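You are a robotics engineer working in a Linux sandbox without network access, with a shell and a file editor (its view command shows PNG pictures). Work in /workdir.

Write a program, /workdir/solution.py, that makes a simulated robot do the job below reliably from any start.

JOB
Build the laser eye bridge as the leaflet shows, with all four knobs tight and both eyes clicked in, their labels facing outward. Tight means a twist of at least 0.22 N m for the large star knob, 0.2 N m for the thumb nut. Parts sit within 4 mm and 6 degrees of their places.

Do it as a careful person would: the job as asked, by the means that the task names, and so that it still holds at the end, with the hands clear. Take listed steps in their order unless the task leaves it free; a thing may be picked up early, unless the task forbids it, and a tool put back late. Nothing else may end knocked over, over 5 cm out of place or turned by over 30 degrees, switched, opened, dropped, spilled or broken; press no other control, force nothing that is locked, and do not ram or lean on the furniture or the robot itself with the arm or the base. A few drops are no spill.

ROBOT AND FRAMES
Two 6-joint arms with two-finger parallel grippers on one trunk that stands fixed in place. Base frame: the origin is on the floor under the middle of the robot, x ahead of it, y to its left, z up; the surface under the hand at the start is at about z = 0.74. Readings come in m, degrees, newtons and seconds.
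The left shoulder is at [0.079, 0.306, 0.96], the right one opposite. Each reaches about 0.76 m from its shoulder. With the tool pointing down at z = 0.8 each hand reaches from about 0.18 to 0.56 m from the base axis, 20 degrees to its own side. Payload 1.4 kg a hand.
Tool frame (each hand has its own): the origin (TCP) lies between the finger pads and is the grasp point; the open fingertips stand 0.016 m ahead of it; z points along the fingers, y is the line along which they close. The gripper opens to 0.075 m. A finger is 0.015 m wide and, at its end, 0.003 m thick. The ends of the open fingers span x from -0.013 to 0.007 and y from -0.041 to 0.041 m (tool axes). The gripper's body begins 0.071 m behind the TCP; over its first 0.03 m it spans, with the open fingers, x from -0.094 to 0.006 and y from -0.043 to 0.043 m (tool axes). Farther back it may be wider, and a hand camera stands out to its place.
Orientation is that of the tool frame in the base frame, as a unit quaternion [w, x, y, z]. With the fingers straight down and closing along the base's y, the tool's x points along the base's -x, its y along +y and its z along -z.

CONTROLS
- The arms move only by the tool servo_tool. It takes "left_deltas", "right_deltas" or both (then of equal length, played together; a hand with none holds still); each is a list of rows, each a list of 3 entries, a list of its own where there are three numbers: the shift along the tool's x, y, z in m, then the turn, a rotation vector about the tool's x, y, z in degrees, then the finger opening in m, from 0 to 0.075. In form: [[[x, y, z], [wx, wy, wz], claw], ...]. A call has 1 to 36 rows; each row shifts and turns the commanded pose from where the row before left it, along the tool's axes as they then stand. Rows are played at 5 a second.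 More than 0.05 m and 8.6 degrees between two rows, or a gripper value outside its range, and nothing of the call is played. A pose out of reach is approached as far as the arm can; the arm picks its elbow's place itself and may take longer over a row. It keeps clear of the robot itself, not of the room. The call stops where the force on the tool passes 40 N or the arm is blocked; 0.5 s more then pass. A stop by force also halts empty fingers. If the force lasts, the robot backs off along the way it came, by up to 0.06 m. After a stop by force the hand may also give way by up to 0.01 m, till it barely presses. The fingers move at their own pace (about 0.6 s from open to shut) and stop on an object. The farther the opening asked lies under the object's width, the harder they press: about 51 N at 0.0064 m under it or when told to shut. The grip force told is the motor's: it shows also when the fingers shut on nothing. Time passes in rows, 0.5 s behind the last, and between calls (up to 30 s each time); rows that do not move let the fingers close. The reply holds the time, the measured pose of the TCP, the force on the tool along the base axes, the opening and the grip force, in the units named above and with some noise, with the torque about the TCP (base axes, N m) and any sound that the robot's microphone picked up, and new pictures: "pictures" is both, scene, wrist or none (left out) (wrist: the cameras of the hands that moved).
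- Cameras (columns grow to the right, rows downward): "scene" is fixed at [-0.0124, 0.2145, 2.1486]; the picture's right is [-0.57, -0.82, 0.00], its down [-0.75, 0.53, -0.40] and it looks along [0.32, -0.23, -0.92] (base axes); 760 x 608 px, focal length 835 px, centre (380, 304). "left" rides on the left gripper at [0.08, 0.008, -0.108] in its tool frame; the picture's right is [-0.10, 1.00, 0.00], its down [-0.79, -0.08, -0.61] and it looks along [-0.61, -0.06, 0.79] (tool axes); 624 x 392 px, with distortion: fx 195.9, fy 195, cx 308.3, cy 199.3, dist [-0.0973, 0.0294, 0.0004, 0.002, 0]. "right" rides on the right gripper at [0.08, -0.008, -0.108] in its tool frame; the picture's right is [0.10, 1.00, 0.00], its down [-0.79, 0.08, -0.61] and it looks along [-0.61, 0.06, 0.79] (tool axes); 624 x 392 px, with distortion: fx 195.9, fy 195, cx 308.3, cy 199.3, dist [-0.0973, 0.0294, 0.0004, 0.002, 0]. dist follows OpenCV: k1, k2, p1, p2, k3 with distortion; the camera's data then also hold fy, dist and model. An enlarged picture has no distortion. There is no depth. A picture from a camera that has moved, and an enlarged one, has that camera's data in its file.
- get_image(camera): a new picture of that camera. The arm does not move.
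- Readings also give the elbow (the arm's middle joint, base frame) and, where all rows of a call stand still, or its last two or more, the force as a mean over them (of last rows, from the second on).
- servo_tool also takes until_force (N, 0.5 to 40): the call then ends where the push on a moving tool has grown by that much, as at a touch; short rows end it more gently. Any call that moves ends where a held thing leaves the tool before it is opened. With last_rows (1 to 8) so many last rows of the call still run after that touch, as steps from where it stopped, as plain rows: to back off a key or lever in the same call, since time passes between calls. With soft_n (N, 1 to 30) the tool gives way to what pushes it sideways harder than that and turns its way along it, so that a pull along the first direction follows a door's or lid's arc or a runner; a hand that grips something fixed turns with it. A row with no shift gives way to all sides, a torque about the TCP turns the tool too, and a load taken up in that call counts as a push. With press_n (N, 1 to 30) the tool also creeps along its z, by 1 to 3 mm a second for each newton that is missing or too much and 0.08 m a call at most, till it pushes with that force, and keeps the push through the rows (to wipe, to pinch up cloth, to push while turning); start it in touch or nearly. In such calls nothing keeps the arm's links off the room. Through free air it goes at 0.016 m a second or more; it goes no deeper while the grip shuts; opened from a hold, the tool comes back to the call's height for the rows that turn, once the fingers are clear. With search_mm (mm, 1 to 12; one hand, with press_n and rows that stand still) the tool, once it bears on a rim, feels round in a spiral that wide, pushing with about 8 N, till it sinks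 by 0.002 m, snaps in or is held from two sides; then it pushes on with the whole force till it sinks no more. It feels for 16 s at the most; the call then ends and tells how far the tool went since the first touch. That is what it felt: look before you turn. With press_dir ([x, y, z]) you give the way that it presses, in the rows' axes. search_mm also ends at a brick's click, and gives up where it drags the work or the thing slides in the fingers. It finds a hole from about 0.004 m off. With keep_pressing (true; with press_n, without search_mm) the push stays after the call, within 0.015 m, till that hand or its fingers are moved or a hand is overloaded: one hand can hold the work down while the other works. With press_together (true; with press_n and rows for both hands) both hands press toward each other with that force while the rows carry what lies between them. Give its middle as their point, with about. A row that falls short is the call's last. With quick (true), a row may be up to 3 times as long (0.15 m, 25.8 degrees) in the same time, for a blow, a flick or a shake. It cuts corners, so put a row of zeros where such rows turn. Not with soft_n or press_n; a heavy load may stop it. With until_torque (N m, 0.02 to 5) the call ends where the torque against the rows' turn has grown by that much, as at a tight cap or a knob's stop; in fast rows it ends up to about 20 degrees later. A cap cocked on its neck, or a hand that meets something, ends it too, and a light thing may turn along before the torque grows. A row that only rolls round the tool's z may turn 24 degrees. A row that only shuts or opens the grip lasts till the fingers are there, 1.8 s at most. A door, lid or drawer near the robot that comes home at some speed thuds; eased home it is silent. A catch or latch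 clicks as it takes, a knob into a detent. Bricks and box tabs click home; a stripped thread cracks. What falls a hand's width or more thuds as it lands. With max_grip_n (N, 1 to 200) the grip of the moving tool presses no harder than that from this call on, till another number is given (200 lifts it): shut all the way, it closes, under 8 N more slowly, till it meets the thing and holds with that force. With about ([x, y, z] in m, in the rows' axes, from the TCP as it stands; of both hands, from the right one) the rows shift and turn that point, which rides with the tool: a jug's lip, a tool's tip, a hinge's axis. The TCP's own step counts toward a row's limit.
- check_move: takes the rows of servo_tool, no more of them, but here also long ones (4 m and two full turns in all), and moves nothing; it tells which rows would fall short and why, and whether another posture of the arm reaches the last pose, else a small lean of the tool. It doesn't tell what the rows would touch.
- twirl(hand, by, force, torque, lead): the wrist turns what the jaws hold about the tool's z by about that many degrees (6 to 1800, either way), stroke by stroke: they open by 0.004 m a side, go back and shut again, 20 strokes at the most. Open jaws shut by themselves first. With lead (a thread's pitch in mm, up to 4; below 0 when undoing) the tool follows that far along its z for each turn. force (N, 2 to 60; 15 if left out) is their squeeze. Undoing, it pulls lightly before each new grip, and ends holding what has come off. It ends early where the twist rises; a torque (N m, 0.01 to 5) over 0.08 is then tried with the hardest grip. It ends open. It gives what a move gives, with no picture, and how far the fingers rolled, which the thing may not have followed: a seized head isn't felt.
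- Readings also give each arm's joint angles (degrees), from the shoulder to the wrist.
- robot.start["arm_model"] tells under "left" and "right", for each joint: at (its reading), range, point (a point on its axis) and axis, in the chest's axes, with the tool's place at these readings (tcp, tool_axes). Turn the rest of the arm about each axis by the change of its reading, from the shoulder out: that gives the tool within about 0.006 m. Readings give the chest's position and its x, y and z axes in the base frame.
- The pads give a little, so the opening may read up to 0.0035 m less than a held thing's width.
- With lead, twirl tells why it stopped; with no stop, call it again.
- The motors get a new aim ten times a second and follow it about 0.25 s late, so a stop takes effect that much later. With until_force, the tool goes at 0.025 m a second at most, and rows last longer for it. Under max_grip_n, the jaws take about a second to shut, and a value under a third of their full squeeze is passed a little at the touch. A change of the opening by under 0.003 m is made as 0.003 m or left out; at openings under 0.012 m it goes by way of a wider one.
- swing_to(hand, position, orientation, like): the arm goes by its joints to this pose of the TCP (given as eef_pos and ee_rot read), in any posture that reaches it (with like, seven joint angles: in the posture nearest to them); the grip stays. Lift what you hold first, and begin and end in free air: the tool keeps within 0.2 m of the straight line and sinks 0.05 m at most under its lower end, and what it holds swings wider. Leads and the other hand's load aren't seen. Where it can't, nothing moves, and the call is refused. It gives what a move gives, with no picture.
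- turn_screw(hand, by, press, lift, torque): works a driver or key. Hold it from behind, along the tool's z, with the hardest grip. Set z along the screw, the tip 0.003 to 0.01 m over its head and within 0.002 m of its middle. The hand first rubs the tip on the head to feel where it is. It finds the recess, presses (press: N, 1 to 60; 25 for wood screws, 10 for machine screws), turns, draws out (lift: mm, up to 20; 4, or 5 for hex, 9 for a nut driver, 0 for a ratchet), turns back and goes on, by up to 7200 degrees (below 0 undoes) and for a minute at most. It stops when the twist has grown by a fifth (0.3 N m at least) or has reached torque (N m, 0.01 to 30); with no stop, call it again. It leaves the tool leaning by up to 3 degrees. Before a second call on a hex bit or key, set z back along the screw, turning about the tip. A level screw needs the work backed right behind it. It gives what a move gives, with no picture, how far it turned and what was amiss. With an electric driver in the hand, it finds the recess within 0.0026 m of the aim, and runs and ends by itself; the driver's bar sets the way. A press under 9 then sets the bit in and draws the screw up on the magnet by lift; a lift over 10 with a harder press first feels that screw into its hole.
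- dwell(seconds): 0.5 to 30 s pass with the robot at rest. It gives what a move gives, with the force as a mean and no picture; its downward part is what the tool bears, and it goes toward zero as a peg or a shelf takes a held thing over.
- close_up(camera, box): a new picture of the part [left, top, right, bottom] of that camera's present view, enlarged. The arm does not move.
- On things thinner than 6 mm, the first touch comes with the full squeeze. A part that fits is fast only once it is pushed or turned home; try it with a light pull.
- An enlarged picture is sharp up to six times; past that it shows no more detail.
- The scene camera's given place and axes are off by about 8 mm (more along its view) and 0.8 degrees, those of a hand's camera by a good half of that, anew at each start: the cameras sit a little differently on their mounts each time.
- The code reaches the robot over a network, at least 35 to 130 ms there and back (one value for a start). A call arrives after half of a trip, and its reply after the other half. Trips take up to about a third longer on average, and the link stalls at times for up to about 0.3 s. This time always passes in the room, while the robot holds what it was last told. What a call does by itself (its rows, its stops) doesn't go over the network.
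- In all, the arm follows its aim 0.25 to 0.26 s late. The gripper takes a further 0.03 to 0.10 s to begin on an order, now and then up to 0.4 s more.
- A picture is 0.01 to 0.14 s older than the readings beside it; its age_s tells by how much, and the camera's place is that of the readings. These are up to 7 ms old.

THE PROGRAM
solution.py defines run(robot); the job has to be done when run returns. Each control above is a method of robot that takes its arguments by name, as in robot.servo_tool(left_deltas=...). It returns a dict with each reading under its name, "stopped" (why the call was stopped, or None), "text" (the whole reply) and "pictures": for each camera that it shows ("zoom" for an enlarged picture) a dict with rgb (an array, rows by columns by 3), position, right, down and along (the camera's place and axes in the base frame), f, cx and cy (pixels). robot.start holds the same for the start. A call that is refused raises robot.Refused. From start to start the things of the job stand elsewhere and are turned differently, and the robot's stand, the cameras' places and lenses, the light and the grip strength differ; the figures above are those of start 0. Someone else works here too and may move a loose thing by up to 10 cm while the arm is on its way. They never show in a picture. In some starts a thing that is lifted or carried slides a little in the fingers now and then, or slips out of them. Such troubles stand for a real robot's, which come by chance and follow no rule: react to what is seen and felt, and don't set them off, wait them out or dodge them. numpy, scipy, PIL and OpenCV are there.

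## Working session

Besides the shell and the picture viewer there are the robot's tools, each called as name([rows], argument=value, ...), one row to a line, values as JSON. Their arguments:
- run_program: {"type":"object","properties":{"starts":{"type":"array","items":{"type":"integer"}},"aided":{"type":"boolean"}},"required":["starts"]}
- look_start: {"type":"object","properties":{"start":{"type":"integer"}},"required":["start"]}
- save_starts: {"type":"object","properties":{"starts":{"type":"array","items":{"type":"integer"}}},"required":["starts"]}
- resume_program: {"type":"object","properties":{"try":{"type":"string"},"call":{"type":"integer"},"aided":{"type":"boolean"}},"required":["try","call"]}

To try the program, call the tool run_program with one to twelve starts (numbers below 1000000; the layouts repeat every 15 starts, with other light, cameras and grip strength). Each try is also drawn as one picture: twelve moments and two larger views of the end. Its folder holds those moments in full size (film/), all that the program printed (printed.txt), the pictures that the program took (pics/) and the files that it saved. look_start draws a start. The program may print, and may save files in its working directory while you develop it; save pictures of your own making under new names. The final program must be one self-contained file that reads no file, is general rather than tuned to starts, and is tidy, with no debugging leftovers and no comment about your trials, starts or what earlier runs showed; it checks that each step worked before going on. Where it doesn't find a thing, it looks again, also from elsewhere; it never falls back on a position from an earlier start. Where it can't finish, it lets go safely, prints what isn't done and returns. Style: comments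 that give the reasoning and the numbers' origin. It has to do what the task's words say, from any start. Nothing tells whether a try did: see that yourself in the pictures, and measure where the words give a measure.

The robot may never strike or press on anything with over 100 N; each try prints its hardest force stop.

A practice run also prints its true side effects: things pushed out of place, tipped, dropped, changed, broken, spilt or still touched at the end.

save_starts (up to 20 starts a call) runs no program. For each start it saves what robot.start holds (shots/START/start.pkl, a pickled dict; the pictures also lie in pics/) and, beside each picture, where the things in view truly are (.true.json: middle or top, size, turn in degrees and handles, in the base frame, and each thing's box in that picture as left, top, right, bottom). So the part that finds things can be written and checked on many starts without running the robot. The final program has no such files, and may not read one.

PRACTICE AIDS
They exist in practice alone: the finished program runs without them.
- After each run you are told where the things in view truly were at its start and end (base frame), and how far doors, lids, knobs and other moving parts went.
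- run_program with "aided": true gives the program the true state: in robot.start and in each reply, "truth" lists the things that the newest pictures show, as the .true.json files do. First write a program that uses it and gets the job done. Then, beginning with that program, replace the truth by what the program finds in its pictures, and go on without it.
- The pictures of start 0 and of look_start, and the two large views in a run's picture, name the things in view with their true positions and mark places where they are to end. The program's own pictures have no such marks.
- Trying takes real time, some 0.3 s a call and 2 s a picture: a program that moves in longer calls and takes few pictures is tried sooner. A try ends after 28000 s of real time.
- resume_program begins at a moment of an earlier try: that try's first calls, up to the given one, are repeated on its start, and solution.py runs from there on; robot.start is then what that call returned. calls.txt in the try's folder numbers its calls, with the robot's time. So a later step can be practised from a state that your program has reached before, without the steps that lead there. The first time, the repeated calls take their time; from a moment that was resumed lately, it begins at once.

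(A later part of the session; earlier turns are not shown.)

```bash
cd /workdir && cat src/60*.py src/70*.py src/75*.py src/90*.py
```

```text
# ----------------------------------------------------------------------------------------------
# Planning: which hand takes a thing how, and where it is set down on the way
# ----------------------------------------------------------------------------------------------

LIFT = 0.035                    # a hand comes down on a thing, and leaves with it, straight over this height
LEAD_IN = np.array([0., -8., 10.]) * MM         # where a part arrives, from its first touch with its seat
REGRASP = 4.                    # the cost of setting a thing down and taking it anew
# Ways to close on a thing: skew about the upright and lean of the jaws (degrees), room between them
# (mm), cost. Jaws that are askew turn the thing or hold it by their edges, which is good enough to fetch it.
CLOSINGS = [(0, 0, 18, 0.), (0, 0, 9, 0.6)] + [
    (sign * skew, sign * lean, spare, cost) for sign in (-1, 1) for skew, lean, spare, cost
    in ((10, 0, 20, 1.5), (20, 0, 30, 3.), (35, 0, 45, 5.), (50, 0, 60, 8.), (0, 10, 14, 3.), (0, 20, 16, 6.))]
RELEASE = 12 * MM               # room between the jaws on letting go

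Choice = namedtuple("Choice", "cost arm tool opening")


class Seat:
    """Where a part belongs, in millimetres from the base's origin.

    depth:    its way down from the first touch
    supports: the kinds by whose outlines the seat is measured; the part goes in or on the first
    marks:    the points of the part that touch first
    """

    def __init__(self, kind, where, depth, supports, marks=((0, 0, 0),)):
        self.kind, self.local, self.depth, self.supports = kind, frame(p=np.array(where) * MM), depth * MM, supports
        self.marks = np.array(marks) * MM
        self.screwed = kind in (STAR_KNOB, THUMB_NUT)
        self.thing = None

    def poses(self, base):
        """The part's poses there that count as the same; a knob may start at any angle."""
        return base @ self.local @ (turns(36) if self.screwed else self.kind.copies)

    def motions(self, base):
        """How the part moves about there, in the world's axes."""
        motions = [shift(z=self.depth), frame(p=base[:3, :3] @ LEAD_IN + self.depth * UP), np.eye(4)]
        if self.screwed:
            motions += [about((base @ self.local)[:3, 3], turn(2, angle * DEG)) for angle in (-35, -70)]
        return np.array(motions)


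def leaflet_steps():
    """The seats in the leaflet's order."""
    post, spacer = PLATE_TOP + POST_TOP, PLATE_TOP + POST_BODY
    bar = spacer + SPACER_TOP
    top, hanger = bar + BAR_TOP, bar + BAR_TOP - TAB_BOTTOM
    sides = (1, -1)             # first the side away from the rack, so that no post stands in the other's way
    return [Seat(STRIP, (0, FRAME_Y, PLATE_TOP), FRAME_TOP - PLATE_TOP, [BASE], [(-55, 0, 0), (55, 0, 0)]),
            *(Seat(POST, (s * SOCKET_X, 0, PLATE_TOP), POST_FOOT, [BASE]) for s in sides),
            *(Seat(SPACER, (s * SOCKET_X, 0, spacer), post - spacer, [POST]) for s in sides),
            Seat(BAR, (0, 0, bar), post - bar, [POST, SPACER], [(s * SOCKET_X, 0, 0) for s in sides]),
            *(Seat(STAR_KNOB, (s * SOCKET_X, 0, top), post - top, [POST, SPACER, BAR]) for s in sides),
            *(Seat(HANGER, (s * STUD_X, 0, hanger), BAR_STUD_TOP - BAR_TOP, [BAR], [(0, 0, TAB_BOTTOM)])
              for s in sides),
            *(Seat(THUMB_NUT, (s * STUD_X, 0, hanger + TAB_TOP), bar + BAR_STUD_TOP - hanger - TAB_TOP, [BAR, HANGER])
              for s in sides),
            *(Seat(EYE, (s * STUD_X, POCKET_Y, hanger + POCKET_FLOOR), POCKET_TOP - POCKET_FLOOR, [HANGER])
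              for s in sides)]


def strain(arm, tools, openings, motions, obstacles=None):
    """How awkward each tool pose is, with the given motions round it; infinite where it cannot be done."""
    shape, tools = tools.shape[:-2], tools.reshape(-1, 4, 4)
    cost = np.full(len(tools), np.inf)
    live = np.flatnonzero(tools[:, 2, 2] < -np.cos(60 * DEG))
    links = arm.true.links(motions[:, None] @ tools[live])
    spare = room(links).min(0)
    live, links, spare = live[spare > 0], links[:, spare > 0], spare[spare > 0]
    openings = np.broadcast_to(openings, shape).ravel()[live]
    heights = tools[live, 2, :3] @ arm.centres.T + np.outer(tools[live, 2, 1] * openings, arm.opens) - arm.radii
    clear = heights.min(1) + tools[live, 2, 3] > TABLE + 0.5 * MM
    live, links, spare, openings = live[clear], links[:, clear], spare[clear], openings[clear]
    # Best is an arm that is far from its limits, hardly leans its tool, and keeps its wrist straight.
    cost[live] = (1.5 * np.exp(-spare / (7 * DEG)) + 2 * (1 + tools[live, 2, 2])
                  + (links[0] / (90 * DEG)) ** 2 @ [0.3, 0.5, 0, 0, 0.6, 0.4])
    if obstacles is not None and len(live):
        gap = obstacles.gap(*arm.balls(links, openings)).min(0)
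        cost[live] += np.where(gap > 0.5 * MM, 2.5 * np.exp(-np.abs(gap) / (3 * MM)), np.inf)
    return cost.reshape(shape)


class Plan:
    """The cheapest way to bring a thing to its seat.

    Each resting place gets the cost of the rest of the way from there. Places on the table are
    checked against their neighbours only once a way leads over them.
    """

    def __init__(self, bench, thing, seat, without=(), extra=()):
        self.bench, self.thing, self.kind = bench, thing, thing.kind
        # The first obstacle is the table, which fingertips may come closer to than to anything else.
        self.obstacles = obstacles = Obstacles(bench.obstacles([thing, *without]).rows[1:] + list(extra))
        base = bench.all_of(BASE)[0].T
        self.places, self.motions = [seat.poses(base)], [seat.motions(base)]      # the seat is place 0
        self.costs = np.array([[self.row(arm, 0, obstacles)] for arm in bench.arms])
        self.checked, self.togo, self.onward = {(0, 0), (1, 0)}, np.zeros(1), np.zeros((1, 2), int)
        self.fees = [0.]

    def row(self, arm, index, obstacles=None):
        tools = self.places[index][:, None] @ self.kind.grasps
        return strain(arm, tools, self.kind.widths + RELEASE, self.motions[index], obstacles).min(0)

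    def add_places(self):
        """Free patches of the table between robot and base, and all ways to lie steadily on them."""
        kind, obstacles = self.kind, self.obstacles
        spots = np.array(list(itertools.product(np.arange(0.25, 0.48, 0.02), np.arange(-0.46, 0.47, 0.02), [TABLE])))
        free = np.minimum(obstacles.distances(spots + 0.01 * UP).min(1), kind.radius + 0.07) - 0.05 * np.abs(spots[:, 1])
        for _ in range(7):
            spot = spots[free.argmax()]
            free[length(spots - spot) < 0.09] = -1
            for rest in kind.steady_rests:
                for heading in kind.headings(rest, 20 * DEG):
                    T = kind.resting(turn(2, heading) @ rest, spot)
                    if obstacles.gap(place(T, kind.balls), 0) > 0.018:
                        self.places.append(T @ kind.copies)
                        self.motions.append(shift(z=np.array([0, LIFT])))
                        self.fees.append(REGRASP + (rest is not kind.rests[0]))
        more = [[self.row(arm, index) for index in range(1, len(self.places))] for arm in self.bench.arms]
        self.costs = np.concatenate([self.costs, np.reshape(more, (2, -1, len(kind.grasps)))], 1)
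        self.settle_costs()

    def settle_costs(self):
        """`togo`: the cost from each place to the seat; `onward`: by which arm and to which place."""
        count = len(self.places)
        self.togo = np.r_[0, np.full(count - 1, np.inf)]
        for _ in range(3):
            ahead = self.costs + self.togo[:, None]
            ways = (self.costs + (ahead.min(1) + self.kind.costs)[:, None]).swapaxes(0, 1).reshape(count, -1)
            sides, grasps = np.divmod(ways.argmin(1), len(self.kind.grasps))
            self.togo = np.r_[0, ways.min(1)[1:]] + self.fees
            self.onward = np.c_[sides, ahead.argmin(1)[sides, grasps]]

    def confirmed(self, side, index):
        """Checks the way on from setting the thing down at a place. False if that has changed the costs."""
        stops = [(side, index)]
        while index and len(stops) < 9:
            side, after = self.onward[index]
            stops, index = stops + [(side, index), (side, after)], after
        new = set(stops) - self.checked
        for side, index in new:
            self.costs[side, index] = self.row(self.bench.arms[side], index, self.obstacles)
        self.checked |= new
        if new:
            self.settle_costs()
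        return not new

    def takings(self):
        """For each arm, closing and grasp: the cost of taking the thing where it lies, and the best tool pose."""
        kind, thing = self.kind, self.thing
        tools = thing.T @ kind.copies[:, None] @ kind.grasps
        pinches, body = (tools @ frame(p=PINCH))[..., :3, 3], Obstacles(kind.obstacles(thing.T))
        motions, every = shift(z=np.array([0, LIFT / 2, LIFT])), np.arange(len(kind.grasps))
        costs, poses = [], []
        for arm, (skew, lean, spare, extra) in itertools.product(self.bench.arms, CLOSINGS):
            openings = np.minimum(kind.widths + spare * MM, OPEN)
            twist = Rotation.from_rotvec((skew * UP + lean * np.cross(UP, tools[..., :3, 1])).reshape(-1, 3) * DEG)
            skewed = (shift(z=openings / 2 * np.sin(abs(lean) * DEG))
                      @ about(pinches, frame(twist.as_matrix()).reshape(tools.shape)) @ tools)
            cost = strain(arm, skewed, openings, motions, self.obstacles)
            live = np.isfinite(cost)
            if (skew or lean) and live.any():
                balls = arm.balls(arm.true.links(skewed[live]), np.broadcast_to(openings, live.shape)[live])
                cost[live] += np.where(body.gap(*balls) > 2.5 * MM, 0, np.inf)
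            costs.append(cost.min(0) + extra + kind.costs)
            poses.append(skewed[cost.argmin(0), every])
        return np.reshape(costs, (2, len(CLOSINGS), -1)), np.reshape(poses, (2, len(CLOSINGS), -1, 4, 4))

    def pick(self, to_table=False):
        """The best way to take the thing now. With `to_table` it is not to go to its seat yet."""
        costs, tools = self.takings()
        rough = np.array([to_table or max(abs(skew), abs(lean)) > 10 for skew, lean, _, _ in CLOSINGS])
        while True:
            ahead = (self.costs + self.togo[:, None])[:, None].repeat(2, 1)
            ahead[:, 1, 0] = np.inf
            total = costs + ahead.min(2)[:, rough.astype(int)]
            best = side, closing, grasp = np.unravel_index(total.argmin(), total.shape)
            if len(self.places) == 1 and total[best] > REGRASP + 3 and np.isfinite(costs).any():
                self.add_places()
                if len(self.places) > 1:
                    continue
            if np.isinf(total[best]) or self.confirmed(side, ahead[side, int(rough[closing]), :, grasp].argmin()):
                opening = min(self.kind.widths[grasp] + CLOSINGS[closing][2] * MM, OPEN)
                return Choice(total[best], self.bench.arms[side], tools[best], opening)

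    def put(self, arm, to_table=False):
        """The best place for the thing as it now sits in the hand: its index and the thing's pose there."""
        grasp, side = inverse(arm.in_hand), self.bench.arms.index(arm)

        def costs_at(index, obstacles=None):
            return strain(arm, self.places[index] @ grasp, arm.width + RELEASE, self.motions[index], obstacles)

        options = [costs_at(0, self.obstacles) + (np.inf if to_table else 0)]
        if len(self.places) == 1 and options[0].min() > REGRASP + 3:
            self.add_places()
        options += [costs_at(index) for index in range(1, len(self.places))]
        exact = {0}
        while True:
            total = np.array([option.min() for option in options]) + self.togo
            index = total.argmin()
            if np.isinf(total[index]):
                raise Mishap("there is no place for the %s" % self.kind.name)
            if index not in exact:
                options[index] = costs_at(index, self.obstacles)
                exact.add(index)
            elif self.confirmed(side, index):
                return index, self.places[index][options[index].argmin()]
# ----------------------------------------------------------------------------------------------
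# Taking, carrying and setting down
# ----------------------------------------------------------------------------------------------

SURE = 0.75                     # a fit this good needs no wider search


class Handling:
    def __init__(self, bench):
        self.bench = bench

    def sight(self, arm, thing, radius=0.012):
        """Measures a resting thing anew, in the arm's own reckoning. False if it is not near where it was."""
        kind, sigma = thing.kind, spread([5, 5, 2.5], [1, 1, 6])
        view = self.bench.look(arm, place(thing.T, kind.corners), radius)
        others = self.bench.around(thing.middle, 0.15, [thing])
        found = steady_fit(kind.shape, thing.T, [view], sigma, others=others)
        if found.quality < SURE:
            poses = about(thing.middle, turn(2, np.arange(-3, 4) * min(10 * DEG, 4 * MM / kind.radius))) @ thing.T
            found = max(found, locate(kind.shape, poses, [view], radius, sigma, others), key=lambda f: f.quality)
        if found.quality > FOUND:
            thing.T = found.T
        return found.quality > FOUND

    def see_held(self, arm, views=None):
        """Measures how the thing sits in the hand. It can slide along the pads and swivel between them."""
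        kind, pinch = arm.held.kind, arm.tool @ frame(p=PINCH)
        T, sigma = arm.tool @ arm.in_hand, spread([3, 1, 3], [2, 4, 2])
        views = views or [self.bench.look(arm, place(T, kind.corners), 0.012)]
        others = self.bench.around(pinch[:3, 3], 0.15, [arm.held])
        found = steady_fit(kind.shape, T, views, sigma, others=others, axes=pinch)
        if found.quality < SURE:
            poses = pinch @ turn(1, np.arange(-40, 41, 4) * DEG) @ inverse(pinch) @ T
            fits = [steady_fit(kind.shape, guess, views, spread([8, 3, 8], 8), others=others, axes=pinch)
                    for guess in [T] + seek(kind.shape, poses, views[0], 0.015, others, level=False, step=3)[:4]]
            found = max([found] + fits, key=lambda f: f.quality)
        if found.quality < FOUND:
            raise Mishap("the %s cannot be made out in the hand" % kind.name)
        arm.in_hand = inverse(arm.tool) @ found.T

    def pick(self, thing, choice):
        """Takes a thing. False if, seen from close by, it lies otherwise than the choice assumed."""
        arm, kind, assumed = choice.arm, thing.kind, thing.T
        grasp = inverse(assumed) @ choice.tool
        self.bench.go(arm, arm.true.links(shift(z=LIFT) @ choice.tool), choice.opening)
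        for height in (0.012, 0):
            if not self.sight(arm, thing):
                self.bench.things.remove(thing)
                return False
            if length(place(thing.T, kind.corners) - place(assumed, kind.corners)).max() > 0.012:
                return False
            arm.line(shift(z=height) @ thing.T @ grasp)
        arm.settle(thing.T @ grasp, spread([1.8, 1.8, 1.3], 2), rounds=3)
        self.sight(arm, thing)
        arm.grip(0)
        if arm.width < 3 * MM:
            self.withdraw(arm, choice.opening)
            raise Mishap("the fingers shut on nothing")
        arm.held, arm.in_hand = thing, self.squeezed(thing, inverse(arm.tool) @ thing.T)
        arm.line(shift(z=LIFT + (POST_FOOT * MM / 2 if kind is POST else 0)) @ arm.tool, rest=2)
        self.see_held(arm)
        return True

    @staticmethod
    def squeezed(thing, in_hand):
        """Where the jaws will have pushed a thing: onto the nearest of its grips."""
        grasps = (thing.kind.copies[:, None] @ thing.kind.grasps).reshape(-1, 4, 4)
        pinches = in_hand @ grasps @ frame(p=PINCH)
        best = pinches[np.argmin(length(pinches[:, :3, 3] - PINCH) + 0.02 * length(pinches[:, :3, 1] - Y))]
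        align = frame(Rotation.align_vectors([Y], [best[:3, 1]])[0].as_matrix())
        return shift(y=-best[1, 3]) @ about(best[:3, 3], align) @ in_hand

    def withdraw(self, arm, opening=None):
        """Lets go without a jolt and goes straight up."""
        arm.relax()
        arm.grip(min(arm.width + RELEASE, OPEN) if opening is None else opening)
        arm.held = None
        arm.line(shift(z=LIFT) @ arm.tool)

    def put_down(self, arm, T):
        thing = arm.held
        self.bench.go(arm, arm.true.links(shift(z=LIFT) @ T @ inverse(arm.in_hand)))
        self.see_held(arm)
        tool = T @ inverse(arm.in_hand)
        arm.line(shift(z=5 * MM) @ tool)
        arm.settle(shift(z=5 * MM) @ tool, spread([5, 5, 1.5], [1.5, 1.5, 5]), rounds=2)
        # The table's height is known to 2 or 3 mm; the soft arm takes up the excess with a few newtons.
        arm.line(shift(z=-2.5 * MM) @ tool, 0.15, free=False)
        thing.T = thing.kind.resting(T, place(arm.tool @ arm.in_hand, thing.kind.middle))
        self.withdraw(arm)
        if not self.sight(arm, thing):
            self.bench.things.remove(thing)
# ----------------------------------------------------------------------------------------------
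# Joining a held part to the bridge
# ----------------------------------------------------------------------------------------------

HOVER = 2.5 * MM                # the gap at which a part is lined up


class Joining(Handling):
    def see_seat(self, arm, seat, views, part):
        """The seat's pose in the arm's own reckoning, from the outlines of what is built there."""
        bench = self.bench
        nominal = bench.all_of(BASE)[0].T @ seat.local
        built = [thing for thing in bench.things if not thing.loose and thing.kind in seat.supports
                 and Obstacles(thing.kind.obstacles(thing.T)).distances(place(nominal, seat.marks)).min() < 0.025]
        axes = frame(p=place(nominal, seat.marks.mean(0) + seat.depth * UP))
        found, sigma = Fit(nominal, 0, 0, None), spread(3, 1.5)
        # All supports together give height and tilt; the first alone, which may have some play, gives the rest.
        for things in (built, [thing for thing in built if thing.kind is seat.supports[0]])[:len(seat.supports)]:
            shape = Shape()
            for thing in things:
                shape.add(thing.kind.shape, inverse(nominal) @ thing.T)
            others = bench.around(nominal[:3, 3], 0.15, things + [arm.held]) + [(seat.kind.shape, part)]
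            found = steady_fit(shape, found.T, views, sigma, others=others, axes=axes)
            if found.quality < FOUND:
                raise Mishap("the seat of the %s cannot be made out" % seat.kind.name)
            sigma = spread([1, 1, 0.1], [0.3, 0.3, 1])
        return found.T

    def views_of(self, arm, seat, part):
        """One picture of the part and its seat, and a closer one of each place where they meet."""
        nominal = self.bench.all_of(BASE)[0].T @ seat.local
        both = np.vstack([place(T, seat.kind.corners) for T in (part, nominal)])
        meetings = place(shift(z=seat.depth) @ nominal, seat.marks)
        return [self.bench.look(arm, both, 0.03)] + [self.bench.look(arm, [point], 0.022) for point in meetings]

    def measure(self, arm, seat, copy):
        """Measures part and seat in the same pictures, so that the camera's own error drops out."""
        views = self.views_of(arm, seat, arm.tool @ arm.in_hand)
        self.see_held(arm, views)
        return self.see_seat(arm, seat, views, arm.tool @ arm.in_hand) @ copy

    def line_up(self, arm, seat, copy, aside=np.zeros(3)):
        """Brings the part to hover over its seat and returns the seat's pose."""
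        mark = frame(p=seat.marks.mean(0))
        tolerance = spread([0.6, 0.6, 1.2], [1.2, 1.2, 1.2 if len(seat.marks) == 1 else 0.3])
        for _ in range(4):
            home = self.measure(arm, seat, copy)
            goal, point = frame(p=aside + (seat.depth + HOVER) * UP) @ home @ mark, arm.in_hand @ mark
            error = difference(goal, arm.tool @ point)
            if np.abs(error / tolerance).max() < 1.3:
                break
            if length(error[:3]) > 4 * MM:
                arm.line(goal @ inverse(point), 0.2)
            arm.settle(goal, tolerance, point)
        return home

    def height(self, arm, seat, home):
        """How far the part's marks are above home, at the most."""
        return (place(arm.tool @ arm.in_hand, seat.marks) - place(home, seat.marks))[:, 2].max()

    def enter(self, arm, seat, T):
        """Gets the part past the rim of its seat; returns the seat's pose."""
        base = self.bench.all_of(BASE)[0].T
        copy = inverse(base @ seat.local) @ T
        self.bench.go(arm, arm.true.links(seat.motions(base)[1] @ T @ inverse(arm.in_hand)))
        for attempt in range(6):
            home = self.line_up(arm, seat, copy)
            bite = min(seat.depth + MM, 6 * MM)
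            arm.line(shift(z=seat.depth - bite - self.height(arm, seat, home)) @ arm.tool, 0.08, free=False, rest=2)
            home = self.measure(arm, seat, copy)
            if self.height(arm, seat, home) < seat.depth - 2.5 * MM:
                return home
            arm.line(shift(z=bite + HOVER) @ arm.true.tool(arm.aim), 0.15)
        raise Mishap("the %s does not go into its seat" % seat.kind.name)

    def lower(self, arm, seat, home):
        arm.line(shift(z=-1.5 * MM) @ home @ inverse(arm.in_hand), 0.15, free=False, rest=2)

    def check_seated(self, arm, seat, thing):
        """After letting go: how far the part's farthest corner is from where it belongs."""
        views = self.views_of(arm, seat, thing.T)
        others = self.bench.around(thing.middle, 0.15, [thing])
        found = steady_fit(thing.kind.shape, thing.T, views, spread(3, 3), others=others)
        home = self.see_seat(arm, seat, views, found.T)
        return found, home

    def join(self, arm, seat, T):
        thing = arm.held
        home = self.enter(arm, seat, T)
        self.lower(arm, seat, home)
        thing.T = home
        self.withdraw(arm)
        found, home = self.check_seated(arm, seat, thing)
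        thing.T, thing.loose, seat.thing = T, False, thing
# ----------------------------------------------------------------------------------------------
# The job
# ----------------------------------------------------------------------------------------------

class Job:
    def __init__(self, robot):
        self.bench = Bench(robot)
        self.survey, self.hands, self.seats = Survey(self.bench), Joining(self.bench), leaflet_steps()

    def get_ready(self):
        bench = self.bench
        for arm in bench.arms:
            arm.swing(arm.home)
        if not self.survey.find([BASE]):
            raise GiveUp("the base is nowhere to be seen")
        Calibrator(bench).run()
        self.survey.find()
        bench.unknown = []

    def holder(self):
        return next((arm for arm in self.bench.arms if arm.held), None)

    def loose(self, kind):
        return [thing for thing in self.bench.all_of(kind) if thing.loose]

    def advance(self, seat):
        """Takes one step toward filling a seat."""
        bench, arm = self.bench, self.holder()
        if arm:
            index, T = Plan(bench, arm.held, seat).put(arm)
            if index:
                self.hands.put_down(arm, T)
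            else:
                self.hands.join(arm, seat, T)
            return
        if not self.loose(seat.kind):
            self.survey.find([seat.kind])
        choice, thing = min(((Plan(bench, thing, seat).pick(), thing) for thing in self.loose(seat.kind)),
                            key=lambda pair: pair[0].cost)
        if np.isinf(choice.cost):
            raise GiveUp("the %s is out of reach" % seat.kind.name)
        self.hands.pick(thing, choice)

    def build(self):
        for seat in self.seats:
            while not seat.thing:
                self.advance(seat)
```

```bash
cd /workdir && cat dev/mk.sh dev/hooks.py dev/log.py dev/r4.py dev/S.py dev/world.py dev/t7.py; cat dev/L.py | head -70
```

```text
#!/bin/bash
# usage: mk.sh dev/rX.py [checkpoint file]; builds /workdir/solution.py from src + dev hooks
cd /workdir; cat src/*.py dev/hooks.py dev/log.py "$1" > solution.py
[ -n "$2" ] && echo "STATE='$(base64 -w0 $2)'" >> solution.py
python -c "import solution"
# ---- dev hooks ----
import pickle,time,os,sys,traceback
np.set_printoptions(suppress=True,precision=2,linewidth=200)
class Dev: n=0;calls=0;t0=time.time();bench=None;simt=0;save=True
def log(*a): print('[%d c%d %.0fs]'%(Dev.simt,Dev.calls,time.time()-Dev.t0),*a,flush=True)
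def ps(T): return '(%s | %s)'%(' '.join('%.1f'%v for v in T[:3,3]/MM),' '.join('%.1f'%v for v in Rotation.from_matrix(T[:3,:3]).as_euler('ZYX')/DEG))
def ds(d): return '[%s | %s]'%(' '.join('%.2f'%v for v in d[:3]/MM),' '.join('%.2f'%v for v in d[3:]/DEG))
def snap(view,items,label,others=()):
    Dev.n+=1
    im=view.image.clip(0,255).astype(np.uint8).copy()
    for k,(sh,T) in enumerate(items):
        for p in outline(sh,T,view,others,6).pixels: cv2.circle(im,tuple(np.round(p*16).astype(int).tolist()),14,((255,255,0),(0,255,255),(255,0,255))[k%3],-1,cv2.LINE_AA,4)
    if view.camera!='scene': im=im[::-1,::-1].copy()
    cv2.putText(im,'%d c%d %s'%(Dev.n,Dev.calls,label),(3,14),0,0.5,(255,255,255),1,cv2.LINE_AA)
    cv2.imwrite('d%04d.jpg'%Dev.n,im[:,:,::-1],[1,88]);return Dev.n
class Spy:
    def __init__(s,robot): s.r=robot;s.start=robot.start;s.Refused=robot.Refused
    def __getattr__(s,n):
        f=getattr(s.__dict__['r'],n)
        def g(**k):
            Dev.calls+=1;r=f(**k);Dev.simt=r.get('time_s',Dev.simt)
            if r.get('stopped'): log('STOPPED',n,r['stopped'])
            for l in r.get('text','').split('\n'):
                if 'sound' in l or 'heard' in l: log('SOUND',l)
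            return r
        return g
def wrap(owner,name):
    def deco(g):
        f=getattr(owner,name) if not isinstance(owner,dict) else owner[name]
        h=lambda *a,**k:g(f,*a,**k)
        if isinstance(owner,dict): owner[name]=h
        else: setattr(owner,name,h)
    return deco
NAMES={id(v.shape):v.name for v in list(globals().values()) if isinstance(v,Kind)}
import io,base64,zlib
KINDS={v.name:v for v in list(globals().values()) if isinstance(v,Kind)}
class Pk(pickle.Pickler):
    def persistent_id(s,o):
        if isinstance(o,Kind): return ('k',o.name)
        if isinstance(o,Spy): return ('r',0)
        if isinstance(o,np.ndarray) and o.size>20000: return ('z',o.shape,str(o.dtype))
        if isinstance(o,dict) and 'time_s' in o: return ('n',0)
        if isinstance(o,type) and o.__name__ in globals() and globals()[o.__name__] is o and o.__module__ not in('collections','scipy.spatial._qhull'): return ('c',o.__name__)
class Un(pickle.Unpickler):
    def persistent_load(s,p):
        return {'k':lambda:KINDS[p[1]],'r':lambda:Dev.spy,'z':lambda:np.zeros(p[1],p[2]),'n':lambda:None,'c':lambda:globals()[p[1]]}[p[0]]()
def checkpoint(job,label=''):
    f=io.BytesIO();Pk(f).dump((job.bench,[s.thing for s in job.seats],Dev.calls,Dev.n,Dev.simt));open('ck%04d.bin'%Dev.calls,'wb').write(zlib.compress(f.getvalue()));log('=== checkpoint',Dev.calls,label)
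def restore(robot,b64):
    Dev.spy=Spy(robot);bench,th,Dev.calls,Dev.n,Dev.simt=Un(io.BytesIO(zlib.decompress(base64.b64decode(b64)))).load()
    job=Job.__new__(Job);job.bench=bench;job.survey=Survey(bench);job.hands=[c for c in globals().values() if isinstance(c,type) and issubclass(c,Handling)][-1](bench);job.seats=leaflet_steps()
    for s,t in zip(job.seats,th): s.thing=t
    for a in bench.arms: a.reply=robot.start
    return job
STATE=None
Dev.v=1
@wrap(globals(),'steady_fit')
def _(f,shape,T,views,sigma,**k):
    r=f(shape,T,views,sigma,**k)
    if Dev.v>1:
        n=[snap(v,[(shape,r.T)],'%s %.2f'%(NAMES.get(id(shape),'seat'),r.quality),k.get('others',())) for v in views]
        log('    fit',NAMES.get(id(shape),'seat'),'q %.2f n %d'%(r.quality,r.support),ds(difference(r.T,T)),'pic',n[0])
    return r
@wrap(Arm,'settle')
def _(f,self,goal,tol,point=np.eye(4),**k):
    c=Dev.calls;e=difference(goal,self.tool@point);r=f(self,goal,tol,point,**k);log('   settle',ds(e),'->',ds(difference(goal,self.tool@point)),r,Dev.calls-c);return r
@wrap(Arm,'line')
def _(f,self,T,*a,**k):
    r=f(self,T,*a,**k);log('   line',k.get('free',''),'err',ds(difference(T,self.tool)),'F',self.reply[self.name+'_contact_force'],'sag',self.sag/DEG);return r
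@wrap(Arm,'grip')
def _(f,self,o,**k):
    T=self.tool;f(self,o,**k)
    if Dev.v>1: log('   grip %.1f -> %.1f'%(o/MM,self.width/MM),self.reply[self.name+'_finger_force'],'moved',ds(difference(self.tool,T)))
@wrap(Bench,'go')
def _(f,self,arm,goal,*a,**k):
    t=Dev.simt;f(self,arm,goal,*a,**k)
    if Dev.v>1: log('  go',arm.name,(goal/DEG).round(),'err',(arm.links-goal)/DEG,'%.0fs'%(Dev.simt-t))
@wrap(Handling,'pick')
def _(f,self,th,c):
    log('PICK',th.kind.name,th.middle/MM,c.arm.name,'cost %.1f tilt %.0f open %.0f'%(c.cost,np.arccos(-c.tool[2,2])/DEG,c.opening/MM),'pinch',place(inverse(th.T)@c.tool,PINCH)/MM);T=th.T
    r=f(self,th,c);log('  picked',r,'moved',ds(difference(th.T,T)),'in hand pinch',place(inverse(c.arm.in_hand),PINCH)/MM if r else '');return r
@wrap(Handling,'put_down')
def _(f,self,arm,T):
    th=arm.held;log('PUT',th.kind.name,ps(T));f(self,arm,T);log('  put',th in self.bench.things,ds(difference(th.T,T)))
@wrap(Joining,'measure')
def _(f,self,arm,seat,copy):
    h=f(self,arm,seat,copy);m=frame(p=seat.marks.mean(0));log('  measure: part-home',ds(difference(arm.tool@arm.in_hand@m,h@m)),'depth %.1f'%(seat.depth/MM),'seat-nominal',ds(difference(h@m,self.bench.all_of(BASE)[0].T@seat.local@copy@m)));return h
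@wrap(Joining,'check_seated')
def _(f,self,arm,seat,th):
    r=f(self,arm,seat,th);d=min((difference(r[0].T,r[1]@C) for C in seat.kind.copies),key=lambda d:length(d[3:])+10*length(d[:3]));log('  SEATED',seat.kind.name,'q %.2f'%r[0].quality,ds(d));return r
@wrap(Job,'advance')
def _(f,self,seat):
    checkpoint(self,seat.kind.name+(' held' if self.holder() else ''));return f(self,seat)
def begin(robot):
    if STATE: return restore(robot,STATE)
    job=Job(Spy(robot));job.get_ready()
    for t in sorted(job.bench.things,key=lambda t:t.kind.name): log(t.kind.name,t.middle/MM,ps(t.T))
    return job
def run(robot):
    job=begin(robot);Dev.v=2
    job.seats=job.seats[:6]
    try: job.build()
    except Exception: traceback.print_exc(file=sys.stdout)
    checkpoint(job,'end')
import glob,sys,pickle,time,json
for f in sorted(glob.glob('/workdir/src/*.py')): exec(compile(open(f).read(),f,'exec'))
sys.path.insert(0,'/workdir/dev')
from u import sheet
np.set_printoptions(suppress=True,precision=2,linewidth=200)
def draw(v,items,scale=1,others=(),col=(255,255,0),im=None):
    if im is None: im=cv2.resize(v.image.astype(np.uint8),None,fx=scale,fy=scale,interpolation=cv2.INTER_CUBIC)
    for sh,T in items:
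        for p in outline(sh,T,v,others,3.5).pixels: cv2.circle(im,tuple(np.round(((p+.5)*scale-.5)*16).astype(int).tolist()),8,col,-1,cv2.LINE_AA,4)
    return im
def shot(st): return pickle.load(open('/workdir/shots/%d/start.pkl'%st,'rb'))
def truth(st):
    S={}
    for f in glob.glob('/workdir/shots/%d/pics/*.true.json'%st):
        J=json.load(open(f));J=J if isinstance(J,list) else J.get('things',J)
        for t in J: S[(t['name'],tuple(t['centre']))]=t
    return list(S.values())
class Fake:
    def __init__(s,st): s.start=shot(st)
exec(open('/workdir/dev/S.py').read())
KN={'cross bar':BAR,'bridge post':POST,'height spacer':SPACER,'sensor hanger':HANGER,'reflector strip':STRIP,'large star knob':STAR_KNOB,'thumb nut':THUMB_NUT,'laser eye':EYE}
class Fake2(Fake):
    def get_image(s,camera): return s.start
    def close_up(s,camera,box): return {'pictures':{'zoom':s.start['pictures'][camera]}}
def world(st):
    b=Bench(Fake2(st));tr=truth(st)
    for t in tr:
        k=KN.get(t['name'])
        if not k: continue
        T=frame(p=t['centre'])@turn(2,t['yaw']*DEG)@turn(0,t['tilt']*DEG)@frame(p=-(k.corners.min(0)+k.corners.max(0))/2)
        if k is not POST: T=k.resting(T,place(T,k.middle))
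        b.things.append(Thing(k,T))
    py=np.mean([t.T[1,3] for t in b.all_of(POST)])
    b.things.append(Thing(RACK,shift(.63,py,TABLE)@turn(2,-90*DEG)))
    b.things.append(Thing(BASE,shift(.51,py-.29,TABLE)@turn(2,-90*DEG)))
    fn='/tmp/leaf%d.pkl'%st
    try: L=pickle.load(open(fn,'rb'))
    except Exception:
        w=b.look(b.scene);tb=TableMap(w,w.mask);s=Survey(b);L=None
        for bl in tb.blobs(np.zeros_like(w.mask)):
            if len(bl.points)*CELL**2>.03:
                f=locate(LEAFLET.shape,s.leaflet_poses(bl),[w],.06,spread([15,15,2],[.4,.4,10]))
                if L is None or f.quality>L[0]: L=(f.quality,f.T)
        pickle.dump(L,open(fn,'wb'))
    if L and L[0]>.5: b.things.append(Thing(LEAFLET,L[1]))
    else: print('no leaflet',st,L and L[0])
    for a in b.arms: a.q=a.aim=a.home.copy()
    b.unknown=[]
    return b
exec(open('/workdir/dev/world.py').read())
def desc(arm,tool):
    q=arm.true.links(tool);return '%s t%2.0f q%s'%(arm.name[0],np.arccos(-tool[2,2])/DEG,np.round(q/DEG).astype(int).tolist())
V=len(sys.argv)==2
for st in map(int,sys.argv[1:]):
    b=world(st);base=b.all_of(BASE)[0].T;line=[];t0=time.time()
    for seat in leaflet_steps():
        opts=[]
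        for th in b.all_of(seat.kind):
            if th.loose:
                p=Plan(b,th,seat);opts.append((p.pick(),th,p))
        c,th,p=min(opts,key=lambda o:o[0].cost)
        hops=0;c0=c.cost
        while np.isfinite(c.cost):
            arm=c.arm;arm.in_hand=inverse(c.tool)@th.T
            loc=inverse(th.T)@c.tool;sk=None
            # unskew
            G=(th.kind.copies[:,None]@th.kind.grasps).reshape(-1,4,4);W=np.tile(th.kind.widths,len(th.kind.copies))
            d=length((G@frame(p=PINCH))[:,:3,3]-place(loc,PINCH))*1000+length((G[:,:3,:3]-loc[:3,:3]).reshape(-1,9))+50*abs(G[:,:3,2]@th.T[2,:3]-c.tool[2,2]);j=d.argmin()
            sk=np.arccos(min(1,G[j,:3,1]@loc[:3,1]))/DEG
            arm.in_hand=inverse(G[j]);arm.width=W[j]
            try: i,T=p.put(arm,sk>11)
            except Mishap as e: print(e);c0=np.inf;break
            if V: print('  %-10s %.1f at %s pin %s w%.0f sk%.0f %s -> %s up%s %s'%(th.kind.name[:10],c.cost,(th.middle[:2]/MM).round(),(place(G[j],PINCH)/MM).round(),W[j]/MM,sk,desc(arm,c.tool),(place(T,th.kind.middle)[:2]/MM).round(),T[2,:3].round(),desc(arm,T@G[j])))
            th.T=T;hops+=1;arm.width=OPEN
            if i==0 or hops>4: break
            p=Plan(b,th,seat);c=p.pick()
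        th.T=base@seat.local;th.loose=False
        line.append('%s %.1f/%d'%(th.kind.name.split()[-1],c0,hops))
    print(st,'yb %.2f'%base[1,3],' '.join(line),'%.0fs'%(time.time()-t0),flush=True)
import sys,glob
sys.path.insert(0,'/workdir/dev')
from u import *
from kin import *
exec(open('/workdir/dev/vis.py').read())
np.set_printoptions(suppress=True,precision=2,linewidth=200)
def draw(v,items,scale=2,others=(),col=(255,255,0)):
    im=cv2.resize(v.rgb,None,fx=scale,fy=scale,interpolation=cv2.INTER_CUBIC)
    for sh,T in items:
        o=outline(sh,T,v,others,step=2.5)
        for p in o['uv']: cv2.circle(im,tuple(np.round(((p+.5)*scale-.5)*16).astype(int).tolist()),10,col,-1,cv2.LINE_AA,4)
    return im
def bundle(build,par,free,obs,reach=(4,3,2,2,1.5),verbose=True,sig=None):
    """obs: list of [views,T] (T refined in place); par dict refined."""
    for L in reach:
        sh=build(**par).done();shs=[build(**{**par,k:par[k]+.01}).done() for k in free];n=len(free)
        H=np.eye(n)*1.;g=np.zeros(n);R=[]
        for ob in obs:
            views=ob[0];oth=ob[2] if len(ob)>2 else ()
            sg=ob[3] if len(ob)>3 else np.array([.02]*3+[.2]*3)
            T=ob[1]=fit(sh,ob[1],views,sg,(L,L),oth)[0];Js=[];rs=[];ws=[]
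            for v in views:
                o=outline(sh,T,v,oth,step=3)
                if len(o['P'])<5: continue
                off,q=match(v,o,L);pr=lambda P,T=T:((v.project(apply(T,P))[0]-o['uv'])*o['n']).sum(1)
                J=[pr(s.A[o['k']]+(s.B-s.A)[o['k']]*o['t'][:,None])/.01 for s in shs]+[pr(o['P'],T@expm(1e-5*e))/1e-5 for e in np.eye(6)]
                Js.append(np.array(J).T);rs.append(off);ws.append(q*o['w']/(1+(off/(L/2.5))**2)**2);R.append(off[q>.3])
            if not Js: continue
            J=np.vstack(Js);r=np.concatenate(rs);w=np.concatenate(ws);A=J.T@(J*w[:,None]);b=J.T@(w*r)
            A[n:,n:]+=np.diag(np.asarray(sg)**-2.);K=A[:n,n:]@np.linalg.inv(A[n:,n:]);H+=A[:n,:n]-K@A[n:,:n];g+=b[:n]-K@b[n:]
        d=np.linalg.solve(H,g)
        for k,a in zip(free,d): par[k]=round(float(par[k]+a),3)
    sd=np.sqrt(np.diag(np.linalg.inv(H)))*.4
    if verbose: print('med %.3f'%np.median(np.abs(np.concatenate(R))),' '.join('%s=%.2f(%.2f)'%(k,par[k],s) for k,s in zip(free,sd)))
def lsq(scene,par,free,sig,reach=(6,4,3,2,2,1.5)):
    """scene(par)-> list of (shape,T,view,others)"""
    p0=dict(par)
    for L in reach:
        S=scene(par);O=[outline(s,T,v,ot,3) for s,T,v,ot in S];ok=[len(o['P'])>3 for o in O]
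        M=[match(x[2],o,L) for x,o,k in zip(S,O,ok) if k];off=np.concatenate([m[0] for m in M]);q=np.concatenate([m[1] for m in M])*np.concatenate([o['w'] for o,k in zip(O,ok) if k])
        J=[]
        for f in free:
            S2=scene({**par,f:par[f]+.01})
            J.append(np.concatenate([((v.project(apply(T,s.A[o['k']]+(s.B-s.A)[o['k']]*o['t'][:,None]))[0]-o['uv'])*o['n']).sum(1) for (s,T,v,_),o,k in zip(S2,O,ok) if k])/.01)
        J=np.array(J).T;sg=np.array([sig(f) for f in free]);x=np.array([par[f]-p0[f] for f in free]);d=0*x
        for c in(L,L/2,L/3):
            w=q/(1+((off-J@d)/c)**2)**2;H=J.T@(J*w[:,None])+np.diag(sg**-2.)*(1 if L<3 else 4);d=np.linalg.solve(H,J.T@(w*off)-x/sg**2)
        for f,a in zip(free,d): par[f]+=a
    sd=np.sqrt(np.diag(np.linalg.inv(H)))*.4
    print('med %.3f'%np.median(np.abs(off[q>.3])),' '.join('%s=%.2f(%.2f)'%(k,par[k],s) for k,s in zip(free,sd)))
def cal(st):
    L,Bp=pickle.load(open('cal_%d.pkl'%st,'rb'))
    for d in L:
        if 'png' in d: d['rgb']=cv2.imdecode(d['png'],1)[:,:,::-1].copy()
    return L,Bp
def cv(d):
    v=View(d)
    if 'mount' in d: v.T=d['tool']@d['mount']
    return v
```

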